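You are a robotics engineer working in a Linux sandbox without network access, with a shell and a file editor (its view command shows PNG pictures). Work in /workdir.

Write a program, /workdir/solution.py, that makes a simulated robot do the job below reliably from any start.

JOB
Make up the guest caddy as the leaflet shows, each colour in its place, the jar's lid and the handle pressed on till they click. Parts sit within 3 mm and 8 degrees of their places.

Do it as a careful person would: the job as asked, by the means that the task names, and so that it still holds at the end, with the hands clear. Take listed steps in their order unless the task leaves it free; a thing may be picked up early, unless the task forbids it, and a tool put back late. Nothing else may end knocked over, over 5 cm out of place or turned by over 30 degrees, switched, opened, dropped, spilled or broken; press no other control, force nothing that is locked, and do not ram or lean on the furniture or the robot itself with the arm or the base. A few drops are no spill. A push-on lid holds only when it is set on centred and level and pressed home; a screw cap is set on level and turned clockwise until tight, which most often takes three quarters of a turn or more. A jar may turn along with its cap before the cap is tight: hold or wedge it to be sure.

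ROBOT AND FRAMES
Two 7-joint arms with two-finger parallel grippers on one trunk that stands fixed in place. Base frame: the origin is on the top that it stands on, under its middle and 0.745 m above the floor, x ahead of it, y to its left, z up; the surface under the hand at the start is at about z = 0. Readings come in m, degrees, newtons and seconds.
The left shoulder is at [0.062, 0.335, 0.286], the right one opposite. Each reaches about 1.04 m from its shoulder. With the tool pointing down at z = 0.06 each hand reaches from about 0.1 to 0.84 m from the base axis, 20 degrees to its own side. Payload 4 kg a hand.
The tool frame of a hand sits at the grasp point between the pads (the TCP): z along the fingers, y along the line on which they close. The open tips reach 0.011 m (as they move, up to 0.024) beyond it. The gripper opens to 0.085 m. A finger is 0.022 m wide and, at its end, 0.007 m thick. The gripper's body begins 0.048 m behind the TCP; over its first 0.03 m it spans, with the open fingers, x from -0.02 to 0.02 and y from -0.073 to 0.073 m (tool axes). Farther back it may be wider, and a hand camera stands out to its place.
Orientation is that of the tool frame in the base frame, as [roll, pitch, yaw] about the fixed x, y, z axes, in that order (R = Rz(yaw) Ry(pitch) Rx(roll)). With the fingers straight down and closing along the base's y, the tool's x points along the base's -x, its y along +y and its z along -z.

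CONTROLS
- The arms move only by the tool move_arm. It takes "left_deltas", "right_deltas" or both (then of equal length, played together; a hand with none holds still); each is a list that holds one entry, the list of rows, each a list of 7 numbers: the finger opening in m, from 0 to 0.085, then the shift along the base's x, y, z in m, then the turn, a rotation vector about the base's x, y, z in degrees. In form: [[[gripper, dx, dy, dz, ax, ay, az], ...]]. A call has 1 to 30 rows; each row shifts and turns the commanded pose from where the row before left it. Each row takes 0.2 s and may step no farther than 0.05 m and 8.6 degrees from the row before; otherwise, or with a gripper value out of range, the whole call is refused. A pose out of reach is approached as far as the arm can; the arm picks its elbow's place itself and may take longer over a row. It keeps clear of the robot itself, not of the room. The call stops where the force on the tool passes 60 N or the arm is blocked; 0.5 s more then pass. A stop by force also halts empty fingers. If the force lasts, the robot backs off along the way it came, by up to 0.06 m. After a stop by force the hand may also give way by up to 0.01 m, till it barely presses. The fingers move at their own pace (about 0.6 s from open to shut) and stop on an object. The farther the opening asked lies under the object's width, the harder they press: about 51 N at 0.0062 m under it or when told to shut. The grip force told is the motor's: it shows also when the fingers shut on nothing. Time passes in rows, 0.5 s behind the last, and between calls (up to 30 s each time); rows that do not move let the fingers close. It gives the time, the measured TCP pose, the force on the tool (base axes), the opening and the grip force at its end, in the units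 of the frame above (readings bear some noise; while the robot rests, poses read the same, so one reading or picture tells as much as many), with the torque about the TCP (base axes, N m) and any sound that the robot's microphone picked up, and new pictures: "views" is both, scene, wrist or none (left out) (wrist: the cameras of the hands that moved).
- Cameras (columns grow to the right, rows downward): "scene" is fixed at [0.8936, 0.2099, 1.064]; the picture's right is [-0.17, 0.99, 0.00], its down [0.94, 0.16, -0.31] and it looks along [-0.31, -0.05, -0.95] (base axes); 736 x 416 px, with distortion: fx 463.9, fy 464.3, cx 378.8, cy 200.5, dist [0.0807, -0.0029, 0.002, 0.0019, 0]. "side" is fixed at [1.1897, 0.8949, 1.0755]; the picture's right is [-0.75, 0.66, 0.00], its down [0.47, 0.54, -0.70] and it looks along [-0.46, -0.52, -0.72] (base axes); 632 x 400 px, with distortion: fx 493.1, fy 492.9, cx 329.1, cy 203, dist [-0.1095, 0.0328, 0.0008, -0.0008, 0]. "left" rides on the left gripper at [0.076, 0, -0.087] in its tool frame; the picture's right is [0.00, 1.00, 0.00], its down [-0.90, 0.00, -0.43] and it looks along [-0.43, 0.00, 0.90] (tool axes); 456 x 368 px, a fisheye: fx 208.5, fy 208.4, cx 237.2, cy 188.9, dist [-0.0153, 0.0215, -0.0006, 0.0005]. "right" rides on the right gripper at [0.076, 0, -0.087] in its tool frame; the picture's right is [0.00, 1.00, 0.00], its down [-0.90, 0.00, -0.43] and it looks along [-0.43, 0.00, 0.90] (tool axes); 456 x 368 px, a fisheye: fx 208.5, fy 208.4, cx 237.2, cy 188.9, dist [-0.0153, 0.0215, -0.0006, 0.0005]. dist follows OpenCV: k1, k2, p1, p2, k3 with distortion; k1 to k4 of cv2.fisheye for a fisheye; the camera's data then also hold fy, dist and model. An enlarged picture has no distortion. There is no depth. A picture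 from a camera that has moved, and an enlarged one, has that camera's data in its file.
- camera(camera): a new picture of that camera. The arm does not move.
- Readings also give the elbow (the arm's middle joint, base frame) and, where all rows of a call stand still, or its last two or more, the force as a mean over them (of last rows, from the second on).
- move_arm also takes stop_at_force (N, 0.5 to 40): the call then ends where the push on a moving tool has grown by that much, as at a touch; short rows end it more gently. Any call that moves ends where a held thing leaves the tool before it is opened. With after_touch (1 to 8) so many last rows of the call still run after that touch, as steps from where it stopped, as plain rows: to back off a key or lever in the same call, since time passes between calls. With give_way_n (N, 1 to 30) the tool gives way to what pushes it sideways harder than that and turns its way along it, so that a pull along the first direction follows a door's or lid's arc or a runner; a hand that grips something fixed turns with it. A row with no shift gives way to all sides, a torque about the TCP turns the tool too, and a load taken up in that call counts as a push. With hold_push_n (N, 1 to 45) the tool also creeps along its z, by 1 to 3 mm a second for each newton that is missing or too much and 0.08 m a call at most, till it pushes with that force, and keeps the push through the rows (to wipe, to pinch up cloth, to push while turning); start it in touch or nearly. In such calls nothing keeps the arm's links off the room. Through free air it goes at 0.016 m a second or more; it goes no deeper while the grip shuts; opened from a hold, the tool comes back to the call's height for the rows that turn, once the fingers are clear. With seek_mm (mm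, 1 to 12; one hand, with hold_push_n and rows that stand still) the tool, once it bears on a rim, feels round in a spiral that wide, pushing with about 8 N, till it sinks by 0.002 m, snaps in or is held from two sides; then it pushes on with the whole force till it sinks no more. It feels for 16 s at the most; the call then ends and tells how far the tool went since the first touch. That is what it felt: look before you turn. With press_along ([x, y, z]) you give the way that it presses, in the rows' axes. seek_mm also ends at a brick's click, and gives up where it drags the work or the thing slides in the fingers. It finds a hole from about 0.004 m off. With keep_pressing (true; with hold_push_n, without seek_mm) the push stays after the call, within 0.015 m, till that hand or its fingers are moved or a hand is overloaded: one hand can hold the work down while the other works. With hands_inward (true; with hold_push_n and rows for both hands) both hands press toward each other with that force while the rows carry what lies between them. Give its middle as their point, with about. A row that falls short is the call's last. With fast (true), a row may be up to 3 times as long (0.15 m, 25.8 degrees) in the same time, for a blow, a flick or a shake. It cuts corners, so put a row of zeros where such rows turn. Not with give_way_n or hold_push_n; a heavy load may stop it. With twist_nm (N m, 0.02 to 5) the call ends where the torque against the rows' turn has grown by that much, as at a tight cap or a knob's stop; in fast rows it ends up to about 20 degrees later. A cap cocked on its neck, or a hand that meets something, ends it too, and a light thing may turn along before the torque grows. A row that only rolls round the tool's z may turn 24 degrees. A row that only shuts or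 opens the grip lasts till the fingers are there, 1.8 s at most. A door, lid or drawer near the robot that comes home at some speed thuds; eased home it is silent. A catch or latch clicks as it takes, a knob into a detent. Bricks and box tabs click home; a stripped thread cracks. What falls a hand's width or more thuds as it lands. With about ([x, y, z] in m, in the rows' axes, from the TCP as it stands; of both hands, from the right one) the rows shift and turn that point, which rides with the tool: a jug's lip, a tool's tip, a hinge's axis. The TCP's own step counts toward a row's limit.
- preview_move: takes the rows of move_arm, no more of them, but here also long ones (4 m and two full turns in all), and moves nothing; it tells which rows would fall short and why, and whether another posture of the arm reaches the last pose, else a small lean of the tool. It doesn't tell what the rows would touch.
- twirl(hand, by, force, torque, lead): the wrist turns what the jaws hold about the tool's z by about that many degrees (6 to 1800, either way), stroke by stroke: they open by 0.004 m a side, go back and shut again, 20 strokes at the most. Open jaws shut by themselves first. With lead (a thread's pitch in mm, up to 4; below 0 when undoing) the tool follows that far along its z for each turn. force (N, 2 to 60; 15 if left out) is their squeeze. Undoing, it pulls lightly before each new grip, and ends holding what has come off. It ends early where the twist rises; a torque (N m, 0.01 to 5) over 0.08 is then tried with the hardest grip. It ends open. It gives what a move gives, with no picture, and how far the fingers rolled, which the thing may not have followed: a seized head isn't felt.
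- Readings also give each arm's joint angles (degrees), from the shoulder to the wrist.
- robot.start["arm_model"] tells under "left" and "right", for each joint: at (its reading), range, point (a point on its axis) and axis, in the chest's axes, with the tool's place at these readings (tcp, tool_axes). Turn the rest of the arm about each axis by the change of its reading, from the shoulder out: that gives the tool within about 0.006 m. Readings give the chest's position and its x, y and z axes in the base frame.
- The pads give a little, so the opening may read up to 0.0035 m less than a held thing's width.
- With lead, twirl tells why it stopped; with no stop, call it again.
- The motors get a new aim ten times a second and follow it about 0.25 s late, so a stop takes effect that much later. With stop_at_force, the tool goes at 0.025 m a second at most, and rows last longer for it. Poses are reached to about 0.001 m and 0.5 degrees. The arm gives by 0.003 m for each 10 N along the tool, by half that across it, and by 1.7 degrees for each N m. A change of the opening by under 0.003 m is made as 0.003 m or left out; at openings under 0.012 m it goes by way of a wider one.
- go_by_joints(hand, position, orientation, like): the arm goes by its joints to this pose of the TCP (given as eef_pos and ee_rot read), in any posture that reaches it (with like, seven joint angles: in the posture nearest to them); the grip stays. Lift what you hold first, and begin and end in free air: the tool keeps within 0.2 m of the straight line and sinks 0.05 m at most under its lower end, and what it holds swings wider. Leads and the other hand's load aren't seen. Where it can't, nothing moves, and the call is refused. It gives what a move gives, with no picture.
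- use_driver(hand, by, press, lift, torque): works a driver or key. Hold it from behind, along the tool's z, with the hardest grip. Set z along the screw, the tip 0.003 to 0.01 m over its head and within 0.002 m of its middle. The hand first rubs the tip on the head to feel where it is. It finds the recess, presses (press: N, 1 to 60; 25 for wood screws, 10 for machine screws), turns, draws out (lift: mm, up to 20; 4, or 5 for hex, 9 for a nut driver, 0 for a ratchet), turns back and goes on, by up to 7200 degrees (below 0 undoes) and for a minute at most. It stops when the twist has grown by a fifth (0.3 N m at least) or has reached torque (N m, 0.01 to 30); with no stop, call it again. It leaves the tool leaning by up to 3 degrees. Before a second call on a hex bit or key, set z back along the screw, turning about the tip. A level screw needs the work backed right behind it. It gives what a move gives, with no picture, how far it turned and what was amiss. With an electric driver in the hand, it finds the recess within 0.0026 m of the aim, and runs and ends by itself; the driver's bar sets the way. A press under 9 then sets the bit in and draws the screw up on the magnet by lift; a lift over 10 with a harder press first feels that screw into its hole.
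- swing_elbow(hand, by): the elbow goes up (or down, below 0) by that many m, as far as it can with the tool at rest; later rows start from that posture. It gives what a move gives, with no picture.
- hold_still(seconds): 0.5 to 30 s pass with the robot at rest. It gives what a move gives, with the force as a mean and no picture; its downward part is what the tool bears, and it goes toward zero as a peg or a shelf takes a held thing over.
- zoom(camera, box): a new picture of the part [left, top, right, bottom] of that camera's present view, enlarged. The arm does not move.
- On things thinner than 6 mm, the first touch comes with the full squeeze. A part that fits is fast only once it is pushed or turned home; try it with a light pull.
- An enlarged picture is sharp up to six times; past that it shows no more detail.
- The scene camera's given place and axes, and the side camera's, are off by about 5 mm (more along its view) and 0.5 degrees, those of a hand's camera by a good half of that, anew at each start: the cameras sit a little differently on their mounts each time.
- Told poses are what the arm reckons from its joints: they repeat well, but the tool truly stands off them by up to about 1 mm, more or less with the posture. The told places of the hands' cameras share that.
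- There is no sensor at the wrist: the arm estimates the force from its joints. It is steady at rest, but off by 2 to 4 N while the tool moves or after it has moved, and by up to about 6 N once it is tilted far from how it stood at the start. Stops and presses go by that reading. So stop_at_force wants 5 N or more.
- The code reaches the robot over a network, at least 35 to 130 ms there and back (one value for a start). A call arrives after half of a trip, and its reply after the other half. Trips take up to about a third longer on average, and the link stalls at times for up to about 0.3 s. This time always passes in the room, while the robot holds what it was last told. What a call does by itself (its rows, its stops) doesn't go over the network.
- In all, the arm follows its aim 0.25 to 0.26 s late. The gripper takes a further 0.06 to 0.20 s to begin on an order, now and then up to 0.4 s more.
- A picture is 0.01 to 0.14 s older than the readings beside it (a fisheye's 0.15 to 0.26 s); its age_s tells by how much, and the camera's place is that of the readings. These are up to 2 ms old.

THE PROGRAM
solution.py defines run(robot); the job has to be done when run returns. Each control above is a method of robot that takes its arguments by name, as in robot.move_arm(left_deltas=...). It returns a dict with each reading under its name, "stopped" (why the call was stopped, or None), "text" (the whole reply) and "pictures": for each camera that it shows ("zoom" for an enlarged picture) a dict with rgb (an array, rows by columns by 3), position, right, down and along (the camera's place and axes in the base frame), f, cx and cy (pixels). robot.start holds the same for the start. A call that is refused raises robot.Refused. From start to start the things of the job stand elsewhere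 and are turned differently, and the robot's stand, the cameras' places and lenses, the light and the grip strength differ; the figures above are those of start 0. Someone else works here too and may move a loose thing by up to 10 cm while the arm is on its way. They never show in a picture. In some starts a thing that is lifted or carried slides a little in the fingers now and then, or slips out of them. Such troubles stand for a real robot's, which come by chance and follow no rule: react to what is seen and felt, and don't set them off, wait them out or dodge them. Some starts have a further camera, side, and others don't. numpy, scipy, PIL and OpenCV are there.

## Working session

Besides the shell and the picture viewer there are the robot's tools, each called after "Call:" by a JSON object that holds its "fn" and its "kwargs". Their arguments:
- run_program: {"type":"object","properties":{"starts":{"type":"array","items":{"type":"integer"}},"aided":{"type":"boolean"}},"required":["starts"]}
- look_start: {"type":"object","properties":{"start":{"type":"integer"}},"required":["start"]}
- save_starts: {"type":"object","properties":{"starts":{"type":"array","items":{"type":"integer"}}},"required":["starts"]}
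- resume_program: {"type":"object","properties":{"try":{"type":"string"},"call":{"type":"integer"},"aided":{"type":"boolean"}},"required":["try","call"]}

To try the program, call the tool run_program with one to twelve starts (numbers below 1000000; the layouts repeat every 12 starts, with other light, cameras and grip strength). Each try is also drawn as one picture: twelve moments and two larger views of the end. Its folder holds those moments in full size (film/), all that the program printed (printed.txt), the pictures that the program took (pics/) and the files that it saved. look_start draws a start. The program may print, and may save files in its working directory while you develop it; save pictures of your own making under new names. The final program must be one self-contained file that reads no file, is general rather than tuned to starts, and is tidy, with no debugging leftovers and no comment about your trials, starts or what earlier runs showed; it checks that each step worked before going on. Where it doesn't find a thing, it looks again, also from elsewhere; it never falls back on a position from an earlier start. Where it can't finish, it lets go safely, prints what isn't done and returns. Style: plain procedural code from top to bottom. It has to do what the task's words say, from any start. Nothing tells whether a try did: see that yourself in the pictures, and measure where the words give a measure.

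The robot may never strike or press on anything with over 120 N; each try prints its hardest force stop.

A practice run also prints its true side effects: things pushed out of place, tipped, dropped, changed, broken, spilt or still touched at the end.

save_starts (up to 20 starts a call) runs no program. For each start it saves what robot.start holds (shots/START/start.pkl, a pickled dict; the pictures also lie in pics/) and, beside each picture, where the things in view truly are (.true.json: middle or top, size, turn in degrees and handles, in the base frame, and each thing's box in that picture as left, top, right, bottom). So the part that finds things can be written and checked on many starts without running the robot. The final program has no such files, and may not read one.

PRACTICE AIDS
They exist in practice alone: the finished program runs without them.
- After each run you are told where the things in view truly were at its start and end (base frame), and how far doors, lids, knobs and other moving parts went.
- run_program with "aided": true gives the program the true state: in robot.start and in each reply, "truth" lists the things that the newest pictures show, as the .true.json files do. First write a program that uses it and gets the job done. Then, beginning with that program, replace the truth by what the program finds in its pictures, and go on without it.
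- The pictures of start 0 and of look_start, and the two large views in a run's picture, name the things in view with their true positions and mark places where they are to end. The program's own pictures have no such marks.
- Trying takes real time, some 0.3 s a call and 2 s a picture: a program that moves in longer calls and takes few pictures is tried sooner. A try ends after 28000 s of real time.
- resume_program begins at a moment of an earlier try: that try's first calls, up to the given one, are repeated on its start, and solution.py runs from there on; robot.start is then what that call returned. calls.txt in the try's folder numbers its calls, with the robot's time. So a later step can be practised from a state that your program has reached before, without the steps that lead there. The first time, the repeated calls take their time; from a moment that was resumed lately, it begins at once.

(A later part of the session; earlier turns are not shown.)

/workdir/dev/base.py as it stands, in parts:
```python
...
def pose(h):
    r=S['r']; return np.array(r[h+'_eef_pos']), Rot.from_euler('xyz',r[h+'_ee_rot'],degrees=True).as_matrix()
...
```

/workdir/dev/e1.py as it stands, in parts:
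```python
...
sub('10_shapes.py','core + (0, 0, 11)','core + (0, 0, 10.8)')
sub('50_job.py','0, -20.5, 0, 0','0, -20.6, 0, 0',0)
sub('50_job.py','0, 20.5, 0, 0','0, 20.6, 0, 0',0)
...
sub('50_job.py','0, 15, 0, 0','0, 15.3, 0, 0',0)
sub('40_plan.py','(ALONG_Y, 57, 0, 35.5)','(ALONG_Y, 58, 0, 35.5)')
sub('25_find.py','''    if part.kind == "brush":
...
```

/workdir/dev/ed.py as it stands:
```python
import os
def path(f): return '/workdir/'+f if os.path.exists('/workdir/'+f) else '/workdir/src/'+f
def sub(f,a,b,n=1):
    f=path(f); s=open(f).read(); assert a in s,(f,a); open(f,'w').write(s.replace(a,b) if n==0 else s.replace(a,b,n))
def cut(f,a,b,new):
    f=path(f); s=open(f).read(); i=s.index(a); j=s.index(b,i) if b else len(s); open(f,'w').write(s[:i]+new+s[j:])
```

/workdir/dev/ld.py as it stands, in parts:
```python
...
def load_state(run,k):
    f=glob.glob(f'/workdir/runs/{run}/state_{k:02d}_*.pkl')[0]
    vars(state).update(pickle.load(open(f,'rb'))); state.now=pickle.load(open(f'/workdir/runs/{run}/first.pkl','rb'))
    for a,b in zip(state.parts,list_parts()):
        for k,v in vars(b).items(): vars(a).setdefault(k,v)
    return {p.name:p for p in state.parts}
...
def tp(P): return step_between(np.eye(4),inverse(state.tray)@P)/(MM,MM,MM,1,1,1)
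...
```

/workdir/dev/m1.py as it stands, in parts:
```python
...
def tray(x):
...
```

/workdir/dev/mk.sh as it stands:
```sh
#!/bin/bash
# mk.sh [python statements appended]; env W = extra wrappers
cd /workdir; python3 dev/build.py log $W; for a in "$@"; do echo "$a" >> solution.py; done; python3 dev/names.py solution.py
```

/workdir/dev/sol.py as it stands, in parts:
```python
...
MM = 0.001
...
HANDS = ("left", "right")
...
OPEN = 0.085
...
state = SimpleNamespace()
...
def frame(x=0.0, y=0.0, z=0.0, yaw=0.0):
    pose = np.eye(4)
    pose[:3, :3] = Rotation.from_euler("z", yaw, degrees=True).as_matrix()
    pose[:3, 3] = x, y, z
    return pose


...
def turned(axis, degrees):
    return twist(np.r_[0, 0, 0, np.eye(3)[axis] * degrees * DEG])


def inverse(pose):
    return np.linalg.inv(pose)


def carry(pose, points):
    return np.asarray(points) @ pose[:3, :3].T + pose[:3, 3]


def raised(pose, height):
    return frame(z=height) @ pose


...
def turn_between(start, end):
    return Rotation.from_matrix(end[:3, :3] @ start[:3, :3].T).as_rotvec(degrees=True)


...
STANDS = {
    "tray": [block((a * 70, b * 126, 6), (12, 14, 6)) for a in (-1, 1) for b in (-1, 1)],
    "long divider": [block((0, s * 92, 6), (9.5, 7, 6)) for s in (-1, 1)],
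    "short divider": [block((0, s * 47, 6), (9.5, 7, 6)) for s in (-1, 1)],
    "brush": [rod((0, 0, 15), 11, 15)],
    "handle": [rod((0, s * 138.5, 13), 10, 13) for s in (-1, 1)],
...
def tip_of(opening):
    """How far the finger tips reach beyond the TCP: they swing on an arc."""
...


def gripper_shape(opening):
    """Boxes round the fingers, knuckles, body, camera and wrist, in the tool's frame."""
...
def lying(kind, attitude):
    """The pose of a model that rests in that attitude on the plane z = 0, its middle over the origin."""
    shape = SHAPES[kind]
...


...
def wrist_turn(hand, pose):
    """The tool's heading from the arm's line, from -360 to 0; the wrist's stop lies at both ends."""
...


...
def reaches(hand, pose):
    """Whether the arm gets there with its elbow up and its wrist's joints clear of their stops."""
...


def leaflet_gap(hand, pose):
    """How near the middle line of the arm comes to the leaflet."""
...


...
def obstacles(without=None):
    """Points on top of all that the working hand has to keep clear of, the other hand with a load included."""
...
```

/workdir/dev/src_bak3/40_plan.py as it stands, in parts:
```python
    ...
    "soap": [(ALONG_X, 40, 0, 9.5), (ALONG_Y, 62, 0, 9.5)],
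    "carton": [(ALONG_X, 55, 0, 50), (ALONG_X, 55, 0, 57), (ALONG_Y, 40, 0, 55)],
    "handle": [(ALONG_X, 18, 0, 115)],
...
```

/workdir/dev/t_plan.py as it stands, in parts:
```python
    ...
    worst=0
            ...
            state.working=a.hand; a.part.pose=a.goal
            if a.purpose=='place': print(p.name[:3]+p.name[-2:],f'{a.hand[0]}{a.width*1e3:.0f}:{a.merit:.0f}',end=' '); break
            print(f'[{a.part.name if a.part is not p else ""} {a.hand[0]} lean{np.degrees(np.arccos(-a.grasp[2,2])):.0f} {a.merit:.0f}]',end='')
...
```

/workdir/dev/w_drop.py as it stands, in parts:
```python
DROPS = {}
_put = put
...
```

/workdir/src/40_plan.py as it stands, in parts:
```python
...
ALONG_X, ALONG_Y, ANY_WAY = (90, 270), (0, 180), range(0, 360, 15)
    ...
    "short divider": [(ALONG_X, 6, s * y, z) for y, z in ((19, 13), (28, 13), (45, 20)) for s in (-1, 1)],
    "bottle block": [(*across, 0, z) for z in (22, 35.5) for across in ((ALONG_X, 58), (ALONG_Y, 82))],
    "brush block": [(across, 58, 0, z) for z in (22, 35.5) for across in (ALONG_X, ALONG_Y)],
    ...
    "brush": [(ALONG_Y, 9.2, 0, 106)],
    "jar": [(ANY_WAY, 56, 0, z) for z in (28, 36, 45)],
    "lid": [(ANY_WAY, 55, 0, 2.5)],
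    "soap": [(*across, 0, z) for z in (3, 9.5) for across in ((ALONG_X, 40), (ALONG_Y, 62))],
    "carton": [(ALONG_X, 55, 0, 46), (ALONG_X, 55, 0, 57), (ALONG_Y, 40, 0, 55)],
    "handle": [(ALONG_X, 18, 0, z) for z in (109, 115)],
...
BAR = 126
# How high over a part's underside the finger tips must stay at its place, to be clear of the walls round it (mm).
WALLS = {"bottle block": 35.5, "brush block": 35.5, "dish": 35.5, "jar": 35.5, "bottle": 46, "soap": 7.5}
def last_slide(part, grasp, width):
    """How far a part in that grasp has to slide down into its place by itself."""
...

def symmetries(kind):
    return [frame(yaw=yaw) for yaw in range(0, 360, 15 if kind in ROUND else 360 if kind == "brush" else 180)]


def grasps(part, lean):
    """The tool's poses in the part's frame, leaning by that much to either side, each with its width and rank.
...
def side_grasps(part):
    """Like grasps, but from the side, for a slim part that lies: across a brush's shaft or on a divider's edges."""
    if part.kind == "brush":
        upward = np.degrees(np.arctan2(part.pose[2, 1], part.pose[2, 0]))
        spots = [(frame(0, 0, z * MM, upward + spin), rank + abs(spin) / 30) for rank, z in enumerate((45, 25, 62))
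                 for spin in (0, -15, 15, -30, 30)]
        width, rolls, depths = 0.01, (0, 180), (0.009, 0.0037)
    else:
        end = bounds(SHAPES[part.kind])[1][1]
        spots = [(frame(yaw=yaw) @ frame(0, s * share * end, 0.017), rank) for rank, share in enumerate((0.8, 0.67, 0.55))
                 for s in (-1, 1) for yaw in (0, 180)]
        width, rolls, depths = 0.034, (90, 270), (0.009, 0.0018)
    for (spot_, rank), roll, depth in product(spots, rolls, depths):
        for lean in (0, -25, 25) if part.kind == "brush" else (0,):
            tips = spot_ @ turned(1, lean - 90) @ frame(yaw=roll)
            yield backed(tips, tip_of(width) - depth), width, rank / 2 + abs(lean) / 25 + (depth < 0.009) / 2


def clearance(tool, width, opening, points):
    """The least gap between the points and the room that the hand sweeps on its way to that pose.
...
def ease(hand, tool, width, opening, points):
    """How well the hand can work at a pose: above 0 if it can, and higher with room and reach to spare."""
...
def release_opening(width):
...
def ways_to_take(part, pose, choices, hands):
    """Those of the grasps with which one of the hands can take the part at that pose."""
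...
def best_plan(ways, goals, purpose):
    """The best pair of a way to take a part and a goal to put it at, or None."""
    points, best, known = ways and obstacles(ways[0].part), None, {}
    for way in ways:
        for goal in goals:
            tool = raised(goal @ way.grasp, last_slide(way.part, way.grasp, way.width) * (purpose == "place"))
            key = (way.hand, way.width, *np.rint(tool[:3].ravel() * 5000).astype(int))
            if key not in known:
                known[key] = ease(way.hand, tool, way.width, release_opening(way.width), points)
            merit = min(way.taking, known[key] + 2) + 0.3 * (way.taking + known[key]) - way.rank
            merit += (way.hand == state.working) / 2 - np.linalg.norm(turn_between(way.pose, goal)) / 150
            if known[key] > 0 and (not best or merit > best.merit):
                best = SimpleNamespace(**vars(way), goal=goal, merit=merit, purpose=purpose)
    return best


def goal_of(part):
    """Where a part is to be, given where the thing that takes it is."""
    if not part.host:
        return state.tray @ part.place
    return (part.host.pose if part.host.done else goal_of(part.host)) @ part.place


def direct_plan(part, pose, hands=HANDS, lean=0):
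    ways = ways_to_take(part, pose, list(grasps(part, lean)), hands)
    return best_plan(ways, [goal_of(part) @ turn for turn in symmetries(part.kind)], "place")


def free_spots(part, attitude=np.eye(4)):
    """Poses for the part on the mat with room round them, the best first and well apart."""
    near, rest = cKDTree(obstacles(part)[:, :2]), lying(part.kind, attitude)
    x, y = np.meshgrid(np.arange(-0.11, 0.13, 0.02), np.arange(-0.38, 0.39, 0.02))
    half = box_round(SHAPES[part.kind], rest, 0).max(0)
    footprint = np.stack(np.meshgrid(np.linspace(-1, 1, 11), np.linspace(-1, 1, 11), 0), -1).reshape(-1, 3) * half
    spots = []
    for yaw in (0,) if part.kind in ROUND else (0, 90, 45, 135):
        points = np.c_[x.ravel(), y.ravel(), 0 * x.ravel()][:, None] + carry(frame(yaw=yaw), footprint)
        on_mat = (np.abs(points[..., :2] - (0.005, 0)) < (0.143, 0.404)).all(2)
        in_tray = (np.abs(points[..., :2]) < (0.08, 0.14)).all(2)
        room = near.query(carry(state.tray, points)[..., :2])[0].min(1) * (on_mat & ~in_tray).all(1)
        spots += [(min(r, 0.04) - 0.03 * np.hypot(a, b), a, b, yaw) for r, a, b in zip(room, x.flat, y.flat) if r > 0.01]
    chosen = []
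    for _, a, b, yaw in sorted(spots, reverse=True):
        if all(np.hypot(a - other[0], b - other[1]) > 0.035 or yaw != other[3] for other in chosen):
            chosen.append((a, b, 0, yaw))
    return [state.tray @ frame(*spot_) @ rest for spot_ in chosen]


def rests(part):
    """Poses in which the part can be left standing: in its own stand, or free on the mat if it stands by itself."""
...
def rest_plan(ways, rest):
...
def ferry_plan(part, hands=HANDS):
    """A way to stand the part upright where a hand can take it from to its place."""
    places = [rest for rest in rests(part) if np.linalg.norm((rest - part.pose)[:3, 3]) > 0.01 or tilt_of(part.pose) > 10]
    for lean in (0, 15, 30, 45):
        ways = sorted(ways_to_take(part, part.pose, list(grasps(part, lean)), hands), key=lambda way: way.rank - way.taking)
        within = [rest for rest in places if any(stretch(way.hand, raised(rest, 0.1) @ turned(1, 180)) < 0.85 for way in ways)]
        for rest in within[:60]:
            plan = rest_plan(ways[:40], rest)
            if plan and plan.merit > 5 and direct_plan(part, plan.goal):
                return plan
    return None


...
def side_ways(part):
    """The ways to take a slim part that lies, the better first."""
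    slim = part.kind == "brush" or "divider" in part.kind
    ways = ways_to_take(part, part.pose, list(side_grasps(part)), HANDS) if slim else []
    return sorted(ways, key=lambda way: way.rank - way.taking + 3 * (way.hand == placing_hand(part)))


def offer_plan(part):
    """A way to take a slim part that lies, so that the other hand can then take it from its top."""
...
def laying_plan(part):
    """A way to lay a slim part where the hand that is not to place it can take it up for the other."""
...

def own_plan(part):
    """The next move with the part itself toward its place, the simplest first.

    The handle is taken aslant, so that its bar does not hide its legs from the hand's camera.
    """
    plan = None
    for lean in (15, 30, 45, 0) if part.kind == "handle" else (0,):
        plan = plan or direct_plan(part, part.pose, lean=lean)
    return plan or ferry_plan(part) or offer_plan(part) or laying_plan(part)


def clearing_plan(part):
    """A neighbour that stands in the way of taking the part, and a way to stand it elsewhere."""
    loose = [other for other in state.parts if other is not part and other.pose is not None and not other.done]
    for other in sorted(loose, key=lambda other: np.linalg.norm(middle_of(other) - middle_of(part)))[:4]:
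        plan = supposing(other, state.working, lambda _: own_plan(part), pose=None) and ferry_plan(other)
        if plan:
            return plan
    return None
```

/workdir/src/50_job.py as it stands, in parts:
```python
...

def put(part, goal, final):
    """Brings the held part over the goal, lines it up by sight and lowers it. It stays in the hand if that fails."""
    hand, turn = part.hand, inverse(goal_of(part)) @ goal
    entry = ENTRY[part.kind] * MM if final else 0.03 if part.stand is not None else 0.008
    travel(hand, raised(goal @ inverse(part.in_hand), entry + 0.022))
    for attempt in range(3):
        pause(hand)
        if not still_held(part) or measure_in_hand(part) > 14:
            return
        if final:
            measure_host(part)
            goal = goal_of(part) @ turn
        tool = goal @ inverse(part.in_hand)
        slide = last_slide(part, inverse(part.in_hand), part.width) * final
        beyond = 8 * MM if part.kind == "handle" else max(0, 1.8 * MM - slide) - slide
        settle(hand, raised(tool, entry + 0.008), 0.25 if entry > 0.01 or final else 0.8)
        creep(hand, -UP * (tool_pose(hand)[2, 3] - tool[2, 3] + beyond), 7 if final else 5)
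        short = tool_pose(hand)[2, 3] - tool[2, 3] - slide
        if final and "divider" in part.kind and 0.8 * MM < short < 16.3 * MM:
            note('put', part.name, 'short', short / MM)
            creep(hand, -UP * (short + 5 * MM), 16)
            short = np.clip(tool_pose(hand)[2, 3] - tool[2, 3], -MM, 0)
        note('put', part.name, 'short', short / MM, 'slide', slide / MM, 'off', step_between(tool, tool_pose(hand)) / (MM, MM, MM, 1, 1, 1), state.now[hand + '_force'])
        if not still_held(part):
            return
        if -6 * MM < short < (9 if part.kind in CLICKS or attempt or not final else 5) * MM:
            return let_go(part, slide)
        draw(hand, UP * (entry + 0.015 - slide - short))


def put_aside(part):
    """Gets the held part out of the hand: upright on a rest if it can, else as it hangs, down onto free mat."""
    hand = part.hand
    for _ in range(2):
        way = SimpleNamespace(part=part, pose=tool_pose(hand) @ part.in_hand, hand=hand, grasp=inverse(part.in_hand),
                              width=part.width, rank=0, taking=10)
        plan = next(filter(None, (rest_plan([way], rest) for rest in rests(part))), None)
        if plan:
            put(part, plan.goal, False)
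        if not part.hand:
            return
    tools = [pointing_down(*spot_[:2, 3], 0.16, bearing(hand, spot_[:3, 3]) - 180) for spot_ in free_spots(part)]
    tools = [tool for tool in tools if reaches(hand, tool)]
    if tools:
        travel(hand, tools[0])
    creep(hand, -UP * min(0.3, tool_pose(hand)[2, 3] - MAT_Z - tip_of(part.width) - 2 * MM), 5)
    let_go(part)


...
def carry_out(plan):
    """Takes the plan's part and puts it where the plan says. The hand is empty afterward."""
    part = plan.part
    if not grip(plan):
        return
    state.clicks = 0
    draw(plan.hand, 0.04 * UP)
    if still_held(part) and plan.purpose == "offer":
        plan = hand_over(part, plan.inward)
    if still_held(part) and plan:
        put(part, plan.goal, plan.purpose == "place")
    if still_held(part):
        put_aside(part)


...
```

```bash
cd /workdir/dev; sed -i "s/{a.width\*1e3:.0f}:{a.merit:.0f}'/{a.width*1e3:.0f}r{a.rank}l{np.degrees(np.arccos(-a.grasp[2,2])):.0f}:{a.merit:.0f}'/" t_plan.py; (timeout 550 python3 t_plan.py 019_start12 019_start13 019_start14 019_start15 019_start16 019_start17 > p1.txt 2>&1 &  timeout 550 python3 t_plan.py 019_start18 019_start19 019_start20 019_start21 019_start22 019_start23 > p2.txt 2>&1; wait); cat p1.txt p2.txt
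```

```text
019_start12: loner l6r0l0:15 lefer l6r1l0:13 riger l6r0l0:15 lefck l58r0l0:16 rigck l58r2l0:14 toock l58r0l0:16 [ r lean0 13]soash l82r0l0:13 grele r27r0l0:15 yelle l27r0l0:14 [ r lean0 15]blule l27r0l0:15 pinle l27r0l0:15 teash l9r0l0:14 redsh l9r0l0:14 jarar l56r2l0:14 [ r lean0 14]soaap l62r1l0:14 jarid l55r0l0:15 oraon l55r1l0:15 whion l55r1l0:15 hanle l18r0l15:13 t 9 worst 2
/workdir/dev/t_plan.py:16: RuntimeWarning: invalid value encountered in arccos
  if a.purpose=='place': print(p.name[:3]+p.name[-2:],f'{a.hand[0]}{a.width*1e3:.0f}r{a.rank}l{np.degrees(np.arccos(-a.grasp[2,2])):.0f}:{a.merit:.0f}',end=' '); break
019_start13: loner l6r0l0:15 lefer l6r1l0:13 riger l6r0l0:15 lefck l58r0l0:15 rigck l58r2l0:14 toock l58r0l0:14 [ r lean0 14]soash l82r0l0:13 grele r27r0lnan:15 yelle l27r1l0:14 blule l27r0l0:16 pinle l27r0l0:15 teash l9r0l0:16 redsh l9r0l0:16 jarar l56r2l0:14 [ r lean0 14]soaap l62r1l0:14 jarid l55r0l0:15 oraon l55r1l0:15 whion l55r1l0:15 hanle l18r0l15:13 t 6 worst 1
019_start14: loner r6r0l0:15 lefer r6r1l0:14 riger l6r0l0:14 lefck l58r0l0:16 rigck l58r2l0:8 toock l58r0l0:14 soash l82r0l0:14 grele l27r0l0:15 [ l lean15 15]yelle l27r0l0:16 blule l27r0l0:16 pinle l27r0l0:16 teash l9r0l0:16 redsh l9r0l0:15 jarar l56r0l0:14 soaap r62r1l0:14 jarid l55r0l0:14 [ l lean15 13]oraon l55r1l0:15 whion l55r1l0:15 hanle l18r0l15:13 t 8 worst 2
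019_start15: loner l6r0l0:15 lefer l6r0l0:14 riger l6r0l0:14 lefck l58r0l0:16 rigck l58r0l0:16 toock l58r0l0:16 soash l82r0l0:13 grele r27r0l0:15 yelle l27r0l0:15 blule l27r0l0:15 [ r lean0 15]pinle l27r0l0:15 teash l9r0l0:16 redsh l9r0l0:16 jarar l56r2l0:14 [ r lean0 14]soaap l62r1l0:14 jarid l55r0l0:15 oraon l55r1l0:15 whion l55r1l0:14 hanle l18r0l15:13 t 9 worst 2
019_start16: loner l6r0l0:15 lefer l6r0l0:14 riger l6r5l0:7 lefck l58r0l0:16 rigck l58r0l0:16 toock l58r0l0:15 soash l82r0l0:14 [ l lean15 16]grele l27r0l0:16 yelle l27r0l0:16 [ r lean0 15]blule l27r0l0:15 pinle l27r0l0:15 teash l9r0l0:16 redsh l9r0l0:16 jarar l56r2l0:14 [ r lean0 14]soaap l62r1l0:14 jarid l55r0lnan:15 oraon l55r1l0:15 whion l55r1l0:14 hanle l18r0l15:13 t 12 worst 3
019_start17: loner r6r0l0:15 lefer r6r0l0:15 riger l6r0l0:14 lefck l58r0l0:16 rigck l58r2l0:14 toock l58r0l0:16 soash l82r0l0:14 grele l27r0l0:15 yelle l27r1l0:14 blule l27r0l0:16 [ l lean15 15]pinle l27r0l0:16 teash l9r0l0:16 redsh l9r0l0:15 jarar l56r0l0:13 soaap r62r1l0:14 [ l lean15 15]jarid l55r0l0:16 oraon l55r1l0:15 whion l55r1l0:15 hanle r18r0l15:12 t 9 worst 3
019_start18: loner r6r0l0:15 lefer r6r1l0:14 riger l6r1l0:13 lefck l58r0l0:16 rigck l58r0l0:16 [ l lean0 14]toock l58r0l0:15 [ l lean0 14]soash l82r0l0:13 grele l27r0l0:16 yelle l27r0l0:15 blule l27r0l0:15 pinle l27r0l0:16 teash l9r0l0:16 redsh l9r0l0:14 jarar l56r2l0:14 soaap l62r1l0:14 [ l lean15 15]jarid l55r0l0:16 oraon l55r1l0:15 whion l55r1l0:13 hanle l18r0l15:13 t 7 worst 1
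/workdir/dev/t_plan.py:16: RuntimeWarning: invalid value encountered in arccos
  if a.purpose=='place': print(p.name[:3]+p.name[-2:],f'{a.hand[0]}{a.width*1e3:.0f}r{a.rank}l{np.degrees(np.arccos(-a.grasp[2,2])):.0f}:{a.merit:.0f}',end=' '); break
019_start19: loner l6r0l0:15 lefer l6r0l0:14 riger l6r0l0:15 lefck l58r0l0:16 [ l lean15 12]rigck l58r0l0:15 [ r lean0 13]toock l58r2l0:11 soash l82r2l0:12 grele r27r0l0:15 yelle l27r0l0:15 blule l27r0l0:15 pinle l27r0l0:15 teash l9r0l0:14 redsh l9r0l0:14 jarar l56r2lnan:14 [ r lean0 14]soaap l62r1l0:14 jarid l55r0l0:16 oraon l55r1l0:14 whion l55r1l0:14 hanle l18r0l15:13 t 7 worst 1
/workdir/dev/t_plan.py:17: RuntimeWarning: invalid value encountered in arccos
  print(f'[{a.part.name if a.part is not p else ""} {a.hand[0]} lean{np.degrees(np.arccos(-a.grasp[2,2])):.0f} {a.merit:.0f}]',end='')
019_start20: loner l6r0l0:15 lefer l6r1l0:13 riger l6r1l0:14 lefck l58r0l0:16 rigck l58r0l0:16 toock l58r0l0:16 soash l82r0l0:14 grele r27r0l0:14 yelle l27r0l0:15 blule l27r0l0:16 [ r leannan 15]pinle l27r0l0:15 teash l9r0l0:16 redsh l9r0l0:16 jarar l56r0l0:14 [ r lean0 14]soaap l62r1l0:14 jarid l55r0l0:16 oraon l55r1l0:15 whion l55r1l0:14 hanle l18r0l15:13 t 8 worst 2
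019_start21: loner l6r0l0:15 lefer l6r0l0:14 riger l6r1l0:13 lefck l58r0l0:16 rigck l58r0l0:16 toock l58r0l0:15 soash l82r0l0:14 grele r27r0l0:15 yelle l27r0l0:15 [ l lean45 15]blule l27r0l0:16 [ r lean0 15]pinle l27r0l0:15 teash l9r0l0:16 redsh l9r0l0:16 jarar l56r2l0:14 [ r lean0 14]soaap l62r1l0:14 jarid l55r0l0:15 oraon l55r1l0:14 whion l55r1l0:14 hanle l18r0l15:13 t 12 worst 3
019_start22: loner l6r0l0:15 lefer l6r0l0:14 riger l6r0l0:15 lefck l58r0l0:16 rigck l58r2l0:14 toock l58r0l0:16 soash l82r2l0:12 grele r27r0l0:15 yelle l27r0l0:14 blule l27r0l0:15 pinle l27r0l0:15 teash l9r0l0:16 redsh l9r0l0:16 jarar l56r2l0:14 [ r lean0 14]soaap l62r1l0:14 jarid l55r0l0:15 oraon l55r1l0:15 whion l55r1l0:15 hanle l18r0l15:13 t 6 worst 1
019_start23: loner l6r0l0:15 lefer r6r0l0:13 riger l6r0l0:15 lefck l58r0l0:16 rigck l58r2l0:14 toock l58r0l0:15 soash l82r0l0:13 grele r27r0l0:15 yelle l27r0l0:15 blule l27r0l0:15 pinle l27r0l0:15 teash l9r0l0:16 redsh l9r0l0:16 jarar l56r2l0:14 [ r lean0 14]soaap l62r1l0:14 jarid l55r0l0:15 oraon l55r1l0:15 whion l55r1l0:15 hanle l18r0l15:13 t 6 worst 1
```

```bash
cd /workdir/dev; python3 - <<'E'
from ed import *
sub('40_plan.py','for z in (28, 36, 45)]','for z in (32, 45.5)]')
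sub('40_plan.py','(ALONG_X, 55, 0, 46)','(ALONG_X, 55, 0, 50)')
cut('40_plan.py','# How high over','def symmetries','''
# Heights over a part's underside at which the finger tips are clear of what stands round its place (mm).
# A part that is held lower is let go there, well inside its place, and slides the last bit.
WALLS = {"bottle block": [35.5], "brush block": [35.5], "dish": [35.5], "jar": [35.5, 45.5], "bottle": [46], "soap": [7.5]}


''')
cut('40_plan.py','    for way in ways:\n        for goal in goals:','def goal_of','''    for way in ways:
        tips = carry(way.grasp, (0, 0, tip_of(way.width)))[2]
        for goal, wall in product(goals, WALLS.get(way.part.kind, [0]) if purpose == "place" else [0]):
            slide = max(0, wall * MM - tips)
            tool = raised(goal @ way.grasp, slide)
            key = (way.hand, way.width, *np.rint(tool[:3].ravel() * 5000).astype(int))
            if key not in known:
                known[key] = ease(way.hand, tool, way.width, release_opening(way.width), points)
            merit = min(way.taking, known[key] + 2) + 0.3 * (way.taking + known[key]) - way.rank - 30 * slide
            merit += (way.hand == state.working) / 2 - np.linalg.norm(turn_between(way.pose, goal)) / 150
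            if known[key] > 0 and (not best or merit > best.merit):
                best = SimpleNamespace(**vars(way), goal=goal, slide=slide, merit=merit, purpose=purpose)
    return best


''')
sub('50_job.py','''def put(part, goal, final):
    """Brings the held part over the goal, lines it up by sight and lowers it. It stays in the hand if that fails."""
    hand, turn = part.hand, inverse(goal_of(part)) @ goal
''','''def put(plan):
    """Brings the held part over the plan's goal, lines it up by sight and lowers it. It stays in the hand if that fails."""
    hand, part, goal, final = plan.hand, plan.part, plan.goal, plan.purpose == "place"
    turn = inverse(goal_of(part)) @ goal
''')
sub('50_job.py','''        slide = last_slide(part, inverse(part.in_hand), part.width) * final
''','''        slide = plan.slide and max(0, (goal @ plan.grasp - tool)[2, 3] + plan.slide)
''')
sub('50_job.py','put(part, plan.goal, False)','put(plan)')
sub('50_job.py','put(part, plan.goal, plan.purpose == "place")','put(plan)')
sub('dev/w_drop.py','''def put(part, goal, final):
    d = DROPS.pop(part.name, None)
    if not d: return _put(part, goal, final)''','''def put(plan):
    part = plan.part
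    d = DROPS.pop(part.name, None)
    if not d: return _put(plan)''')
E
cd ..; dev/mk.sh; cd dev; sed -i "s/np.arccos(-a.grasp\[2,2\])/np.arccos(min(1,-a.grasp[2,2]))/g" t_plan.py; (timeout 550 python3 t_plan.py 019_start12 019_start13 019_start14 > p1.txt 2>&1 &  timeout 550 python3 t_plan.py 019_start18 019_start19 019_start22 > p2.txt 2>&1; wait); cat p1.txt p2.txt; python3 - <<'E'
from ld import *
P=load_state('019_start12',4); p=P['right bottle block']; state.working='left'
for w in ways_to_take(p,p.pose,list(grasps(p,0)),['left']): print(w.rank,w.opening,round(w.taking,1),clearance(p.pose@w.grasp,w.width,w.opening,obstacles(p)))
print(tp(p.pose)); print([(q.name,tp(q.pose)[:2].round()) for q in state.parts if np.linalg.norm((q.pose-p.pose)[:2,3])<.13])
E
```

```text
019_start12: loner l6r0l0:15 lefer l6r1l0:13 riger l6r0l0:15 lefck l58r0l0:15 rigck l58r2l0:14 toock l58r0l0:15 [ r lean0 13]soash l82r0l0:12 grele r27r0l0:15 yelle l27r0l0:14 [ r lean0 15]blule l27r0l0:15 pinle l27r0l0:14 teash l9r0l0:14 redsh l9r0l0:14 jarar l56r0l0:15 [ r lean0 14]soaap l62r1l0:14 jarid l55r0l0:15 oraon l55r0l0:16 whion l55r0l0:16 hanle l18r0l15:13 t 9 worst 2
019_start13: loner l6r0l0:15 lefer l6r1l0:13 riger l6r0l0:15 lefck l58r0l0:15 rigck l58r2l0:14 toock l58r0l0:14 [ r lean0 14]soash l82r0l0:12 grele r27r0l0:14 yelle l27r1l0:14 blule l27r0l0:15 pinle l27r0l0:15 teash l9r0l0:16 redsh l9r0l0:16 jarar l56r0l0:15 [ r lean0 14]soaap l62r1l0:14 jarid l55r0l0:15 oraon l55r0l0:16 whion l55r0l0:16 hanle l18r0l15:13 t 7 worst 1
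019_start14: loner r6r0l0:15 lefer r6r1l0:14 riger l6r0l0:14 lefck l58r0l0:15 rigck l58r2l0:8 toock l58r2l0:14 soash l82r0l0:13 grele l27r0l0:14 [ l lean15 15]yelle l27r0l0:15 blule l27r0l0:16 pinle l27r0l0:15 teash l9r0l0:16 redsh l9r0l0:15 jarar l56r0l0:15 soaap r62r1l0:14 jarid l55r0l0:14 [ l lean15 13]oraon l55r0l0:16 whion l55r0l0:16 hanle l18r0l15:13 t 11 worst 4
019_start18: loner r6r0l0:15 lefer r6r1l0:14 riger l6r1l0:13 lefck l58r0l0:15 rigck l58r0l0:15 [ l lean0 14]toock l58r0l0:15 [ l lean0 14]soash l82r0l0:13 grele l27r0l0:16 yelle l27r0l0:14 blule l27r0l0:15 pinle l27r0l0:15 teash l9r0l0:16 redsh l9r0l0:14 jarar l56r0l0:15 soaap l62r1l0:14 [ l lean15 15]jarid l55r0l0:16 oraon l55r0l0:16 whion l55r0l0:14 hanle l18r0l15:13 t 7 worst 1
019_start19: loner l6r0l0:15 lefer l6r0l0:14 riger l6r0l0:15 lefck l58r0l0:15 [ l lean15 12]rigck l58r0l0:14 [ r lean0 13]toock l58r2l0:11 soash l82r2l0:12 grele r27r0l0:15 yelle l27r0l0:15 blule l27r0l0:15 pinle l27r0l0:15 teash l9r0l0:14 redsh l9r0l0:14 jarar l56r0l0:15 [ r lean0 14]soaap l62r1l0:14 jarid l55r0l0:16 oraon l55r0l0:15 whion l55r0l0:15 hanle l18r0l15:13 t 8 worst 1
019_start22: loner l6r0l0:15 lefer l6r0l0:14 riger l6r0l0:15 lefck l58r0l0:15 rigck l58r2l0:14 toock l58r0l0:15 soash l82r2l0:12 grele r27r0l0:15 yelle l27r0l0:14 blule l27r0l0:15 pinle l27r0l0:15 teash l9r0l0:16 redsh l9r0l0:16 jarar l56r0l0:15 [ r lean0 14]soaap l62r1l0:14 jarid l55r0l0:15 oraon l55r0l0:16 whion l55r0l0:16 hanle l18r0l15:13 t 8 worst 2Traceback (most recent call last):
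  File "<stdin>", line 2, in <module>
  File "/workdir/dev/ld.py", line 6, in load_state
    f=glob.glob(f'/workdir/runs/{run}/state_{k:02d}_*.pkl')[0]
      ~~~~~~~~~~~~~~~~~~~~~~~~~~~~~~~~~~~~~~~~~~~~~~~~~~~~~^^^
IndexError: list index out of range
```

```bash
cd /workdir/dev; python3 - <<'E'
from ld import *
for run in ('019_start12','019_start13','019_start14','019_start22'):
  P=load_state(run,0); p=P['right bottle block']; state.working='left'
  for q in state.parts[:4]: q.pose=goal_of(q); q.done=True
  print(run,[(w.rank,round(w.opening*1e3),round(w.taking,1),round(clearance(p.pose@w.grasp,w.width,w.opening,obstacles(p))*1e3,1)) for w in ways_to_take(p,p.pose,list(grasps(p,0)),['left'])])
  print(tp(p.pose)); print([(q.name,tp(q.pose)[:2].round()) for q in state.parts if q.pose is not None and np.linalg.norm((q.pose-p.pose)[:2,3])<.11])
E
```

```text
019_start12 [(2, 71, np.float64(9.9), np.float64(5.8)), (2, 64, np.float64(8.8), np.float64(9.3))]
[-108.75  206.2     0.23    0.11    0.14   -0.23]
[('right bottle block', array([-109.,  206.])), ('orange carton', array([-109.,  294.])), ('white carton', array([-23., 197.]))]
019_start13 [(2, 71, np.float64(9.9), np.float64(6.2)), (2, 64, np.float64(8.8), np.float64(9.7))]
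[-108.8   206.35   -0.13    0.09    0.23   -0.25]
[('right bottle block', array([-109.,  206.])), ('orange carton', array([-109.,  294.])), ('white carton', array([-23., 197.]))]
019_start14 [(2, 64, np.float64(5.8), np.float64(2.2))]
[-120.44  275.69   -0.26    0.09   -0.08   13.67]
[('right bottle block', array([-120.,  276.])), ('teal toothbrush', array([-120.,  345.]))]
019_start22 [(2, 71, np.float64(9.9), np.float64(6.0)), (2, 64, np.float64(8.8), np.float64(9.5))]
[-108.47  206.09   -0.21   -0.08   -0.05   -0.21]
[('right bottle block', array([-108.,  206.])), ('orange carton', array([-109.,  294.])), ('white carton', array([-23., 197.]))]
```

```bash
cd /workdir/dev; python3 - <<'E'
from ld import *
P=load_state('019_start12',0); p=P['right bottle block']; state.working='left'
for q in state.parts[:4]: q.pose=goal_of(q); q.done=True
pts=obstacles(p)
for g,w,r in grasps(p,0):
    tool=p.pose@g; op=min(OPEN,w+.006)
    local = carry(inverse(tool), pts) - (0, 0, tip_of(w) - tip_of(op)); best=(1,)
    for k,(_, middle, half) in enumerate(gripper_shape(op)):
        gap = np.abs(local - middle) - half; gap[:, 2] = 4 * (local[:, 2] - middle[2] - half[2]); gm=gap.max(1)
        if gm.min()<best[0]: best=(gm.min(),k,carry(inverse(state.tray),pts[gm.argmin()])*1e3)
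    print(r,best,wrist_turn('left',tool),reaches('left',tool),leaflet_gap('left',tool))
E
```

```text
0 (np.float64(-0.014241908721008036), 2, array([-118.55,  121.88,  125.96])) -282.3403397177788 True 0.16898218698831252
0 (np.float64(-0.005658150177411338), 11, array([-50.2 , 216.67,  69.49])) -102.34033971777887 True 0.1689821869883125
1 (np.float64(-0.008925936261687344), 10, array([-119.84,  140.51,  106.12])) -12.343192927343807 False 0.16614022607130915
1 (np.float64(-0.008925936261687344), 11, array([-119.84,  140.51,  106.12])) -192.34319292734378 True 0.16614022607130918
2 (np.float64(-0.012892352975997015), 2, array([-118.53,  119.  ,  128.94])) -282.3354805847548 True 0.17494090617088162
2 (np.float64(0.009341849822588663), 9, array([-50.2 , 216.67,  69.49])) -102.3354805847548 True 0.17494090617088162
3 (np.float64(-0.008925936261687289), 10, array([-119.84,  140.51,  106.12])) -12.33833343910311 False 0.17167605493387564
3 (np.float64(-0.008925936261687344), 11, array([-119.84,  140.51,  106.12])) -192.3383334391031 True 0.1716760549338757
```

```bash
cd /workdir/dev; python3 - <<'E'
from ed import *
sub('40_plan.py','for z in (22, 35.5) for across','for z in (22, 32, 35.5) for across',0)
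cut('40_plan.py','def direct_plan','def free_spots','''def direct_plan(part, pose, hands=HANDS):
    """A way to bring the part straight to its place. The handle is taken aslant, or its bar hides its legs from the camera."""
    goals = [goal_of(part) @ turn for turn in symmetries(part.kind)]
    leans = (15, 30, 45, 0) if part.kind == "handle" else (0,)
    return first(best_plan(ways_to_take(part, pose, list(grasps(part, lean)), hands), goals, "place") for lean in leans)


''')
sub('40_plan.py','def symmetries','''def first(plans):
    return next(filter(None, plans), None)


def symmetries''')
sub('40_plan.py','''    for lean in (0, 15, 30, 45):
        ways = sorted''','''    for lean in (0, 15, 30, 45)[part.kind == "handle":]:
        ways = sorted''')
cut('40_plan.py','def own_plan','def clearing_plan','''def own_plan(part):
    """The next move with the part itself toward its place, the simplest first."""
    return direct_plan(part, part.pose) or ferry_plan(part) or offer_plan(part) or laying_plan(part)


''')
sub('40_plan.py','''for a slim part that lies: across a brush's shaft or on a divider's edges."""''','''for a slim part that lies: across a shaft or on a divider's edges."""''')
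sub('40_plan.py','''    else:
        end = bounds''','''    elif part.kind == "handle":
        spots = [(frame(0, y * MM, 0.125, yaw), abs(y) / 80) for y in (-75, 75, -100, 100) for yaw in (0, 180)]
        width, rolls, depths = 0.008, (90, 270), (0.009, 0.005)
    else:
        end = bounds''')
sub('40_plan.py','''slim = part.kind == "brush" or "divider" in part.kind
    ways = ways_to_take(part, part.pose, list(side_grasps(part)), HANDS) if slim else []''','''ways = ways_to_take(part, part.pose, list(side_grasps(part)), HANDS) if part.kind in STANDS else []''')
sub('50_job.py','plan = next(filter(None, (rest_plan([way], rest) for rest in rests(part))), None)','plan = first(rest_plan([way], rest) for rest in rests(part))')
E
grep -n "first" ../src/*.py | grep -v '"""' | grep -v "#"; cd ..; dev/mk.sh;  cd dev; timeout 500 python3 - <<'E'
from ld import *
sol.note=lambda *a:None
for run in ('019_start12','019_start14'):
  P=load_state(run,0); p=P['handle']; state.working='left'; p.stand=p.pose
  for q in state.parts[:-1]: q.pose=goal_of(q); q.done=True
  for x,y,yaw,s in ((-60,-260,90,1),(-40,270,70,-1),(120,0,0,1),(0,-250,80,-1)):
    p.pose=state.tray@frame(x*MM,y*MM,0,yaw)@lying('handle',turned(1,90*s)); t=time.time()
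    a=own_plan(p); print(run,x,y,a and (a.purpose,a.hand,a.merit),round(time.time()-t))
E
```

```text
../src/10_shapes.py:248:    for kind, first, *rest in shape:
../src/10_shapes.py:250:            add_line(first, rest[0])
../src/10_shapes.py:252:            add_ring(first, rest[0], 2)
../src/10_shapes.py:256:                    add_line(first + corner * rest[0], first + (corner + 2 * np.eye(3)[k]) * rest[0])
../src/10_shapes.py:260:            toward = (eye - first) * (1 - axis)
../src/10_shapes.py:264:                    add_ring(first + s * half * axis, radius, k)
../src/10_shapes.py:268:                    add_line(first + flank - half * axis, first + flank + half * axis)
../src/40_plan.py:31:def first(plans):
../src/40_plan.py:146:    return first(best_plan(ways_to_take(part, pose, list(grasps(part, lean)), hands), goals, "place") for lean in leans)
../src/50_job.py:122:        plan = first(rest_plan([way], rest) for rest in rests(part))
../src/50_job.py:319:        first, second = [part for part in state.parts if part.kind == kind]
../src/50_job.py:320:        if first.pose is not None and second.pose is not None and (inverse(state.tray) @ (first.pose - second.pose))[1, 3] > 0:
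../src/50_job.py:321:            first.pose, second.pose = second.pose, first.pose
019_start12 -60 -260 ('offer', 'right', np.float64(9.905458187859786)) 1
019_start12 -40 270 None 6
019_start12 120 0 None 5
019_start12 0 -250 ('offer', 'right', np.float64(9.348883187744764)) 1
019_start14 -60 -260 ('offer', 'right', np.float64(9.864753441356887)) 3
019_start14 -40 270 ('offer', 'left', np.float64(9.90166885945251)) 1
019_start14 120 0 ('offer', 'right', np.float64(8.989910424275482)) 3
019_start14 0 -250 ('offer', 'left', np.float64(9.9320510015291)) 1
```

```bash
cd /workdir; sed -i 's/def first(plans)/def first_plan(plans)/; s/return first(best_plan/return first_plan(best_plan/' src/40_plan.py; sed -i 's/plan = first(rest_plan/plan = first_plan(rest_plan/' src/50_job.py; dev/mk.sh
```

```text
(no output)
```

Call:
{"fn": "run_program", "kwargs": {"starts": [27,28]}}

```text
start 27: the program ran to its end; ended at 1257 s after 749 calls; force stops 0; side effects: none; picture: runs/027_start27/film.png
truly, at the start (base frame, m): long divider middle [0.668, 0.21, 0.029], turned 90.0 degrees; short divider middle [0.605, -0.045, 0.029], turned 90.0 degrees; short divider middle [0.605, 0.465, 0.029], turned 90.0 degrees; bottle block middle [0.437, 0.005, 0.034], turned 90.0 degrees; bottle block middle [0.437, 0.415, 0.034], turned 90.0 degrees; toothbrush block middle [0.437, -0.095, 0.034], turned 90.0 degrees; soap dish middle [0.539, -0.016, 0.034], turned 1.0 degrees; lavender soap middle [0.667, -0.11, 0.023], turned 110.0 degrees; travel shampoo bottle middle [0.547, -0.142, 0.054], turned -136.0 degrees; travel conditioner bottle middle [0.595, 0.607, 0.054], turned -160.0 degrees; travel body wash bottle middle [0.461, -0.181, 0.054], turned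 178.0 degrees; travel lotion bottle middle [0.617, -0.183, 0.054], turned 138.0 degrees; travel toothbrush middle [0.428, 0.554, 0.076], turned 90.0 degrees; travel toothbrush middle [0.478, 0.602, 0.076], turned 90.0 degrees; bath cap carton middle [0.437, 0.502, 0.047], turned 90.0 degrees; nail kit carton middle [0.658, 0.401, 0.047], turned -69.0 degrees
truly, at the end (base frame, m): long divider middle [0.545, 0.21, 0.035], turned 90.0 degrees; short divider middle [0.544, 0.177, 0.035], turned 180.0 degrees; short divider middle [0.546, 0.243, 0.035], turned 0.0 degrees; bottle block middle [0.513, 0.133, 0.04], turned 90.0 degrees; bottle block middle [0.511, 0.287, 0.04], turned 90.0 degrees; toothbrush block middle [0.51, 0.21, 0.04], turned 90.0 degrees; soap dish middle [0.579, 0.131, 0.04], turned 91.0 degrees; lavender soap middle [0.579, 0.131, 0.067], turned 87.0 degrees; travel shampoo bottle middle [0.513, 0.112, 0.06], turned -136.0 degrees; travel conditioner bottle middle [0.512, 0.154, 0.06], turned -162.0 degrees; travel body wash bottle middle [0.511, 0.267, 0.06], turned 176.0 degrees; travel lotion bottle middle [0.511, 0.308, 0.06], turned 138.0 degrees; travel toothbrush middle [0.514, 0.195, 0.082], turned 90.0 degrees; travel toothbrush middle [0.513, 0.225, 0.082], turned 89.0 degrees; bath cap carton middle [0.579, 0.267, 0.053], turned 90.0 degrees; nail kit carton middle [0.579, 0.309, 0.053], turned -90.0 degrees

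start 28: the program ran to its end; ended at 1230 s after 785 calls; force stops 0; side effects: none; picture: runs/027_start28/film.png
truly, at the start (base frame, m): long divider middle [0.668, 0.21, 0.029], turned 90.0 degrees; short divider middle [0.605, -0.045, 0.029], turned 90.0 degrees; short divider middle [0.605, 0.465, 0.029], turned 90.0 degrees; bottle block middle [0.437, 0.005, 0.034], turned 90.0 degrees; bottle block middle [0.437, 0.415, 0.034], turned 90.0 degrees; toothbrush block middle [0.537, -0.102, 0.034], turned -94.0 degrees; soap dish middle [0.522, -0.005, 0.034], turned 90.0 degrees; lavender soap middle [0.676, -0.089, 0.023], turned -129.0 degrees; travel shampoo bottle middle [0.673, -0.013, 0.054], turned 43.0 degrees; travel conditioner bottle middle [0.548, 0.567, 0.054], turned -172.0 degrees; travel body wash bottle middle [0.595, -0.17, 0.054], turned 135.0 degrees; travel lotion bottle middle [0.472, -0.165, 0.054], turned 118.0 degrees; travel toothbrush middle [0.428, 0.554, 0.076], turned 90.0 degrees; travel toothbrush middle [0.478, 0.602, 0.076], turned 90.0 degrees; bath cap carton middle [0.437, 0.502, 0.047], turned 90.0 degrees; nail kit carton middle [0.65, 0.439, 0.047], turned 6.0 degrees
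truly, at the end (base frame, m): long divider middle [0.545, 0.211, 0.035], turned 90.0 degrees; short divider middle [0.545, 0.178, 0.035], turned 180.0 degrees; short divider middle [0.545, 0.244, 0.035], turned 180.0 degrees; bottle block middle [0.513, 0.133, 0.04], turned 90.0 degrees; bottle block middle [0.512, 0.288, 0.04], turned 90.0 degrees; toothbrush block middle [0.511, 0.212, 0.04], turned -90.0 degrees; soap dish middle [0.579, 0.133, 0.04], turned 90.0 degrees; lavender soap middle [0.581, 0.133, 0.067], turned -89.0 degrees; travel shampoo bottle middle [0.513, 0.112, 0.06], turned 48.0 degrees; travel conditioner bottle middle [0.513, 0.153, 0.06], turned -161.0 degrees; travel body wash bottle middle [0.512, 0.267, 0.06], turned 139.0 degrees; travel lotion bottle middle [0.512, 0.308, 0.06], turned 117.0 degrees; travel toothbrush middle [0.514, 0.197, 0.082], turned 91.0 degrees; travel toothbrush middle [0.514, 0.228, 0.082], turned 89.0 degrees; bath cap carton middle [0.578, 0.268, 0.053], turned 90.0 degrees; nail kit carton middle [0.579, 0.309, 0.053], turned 90.0 degrees
```

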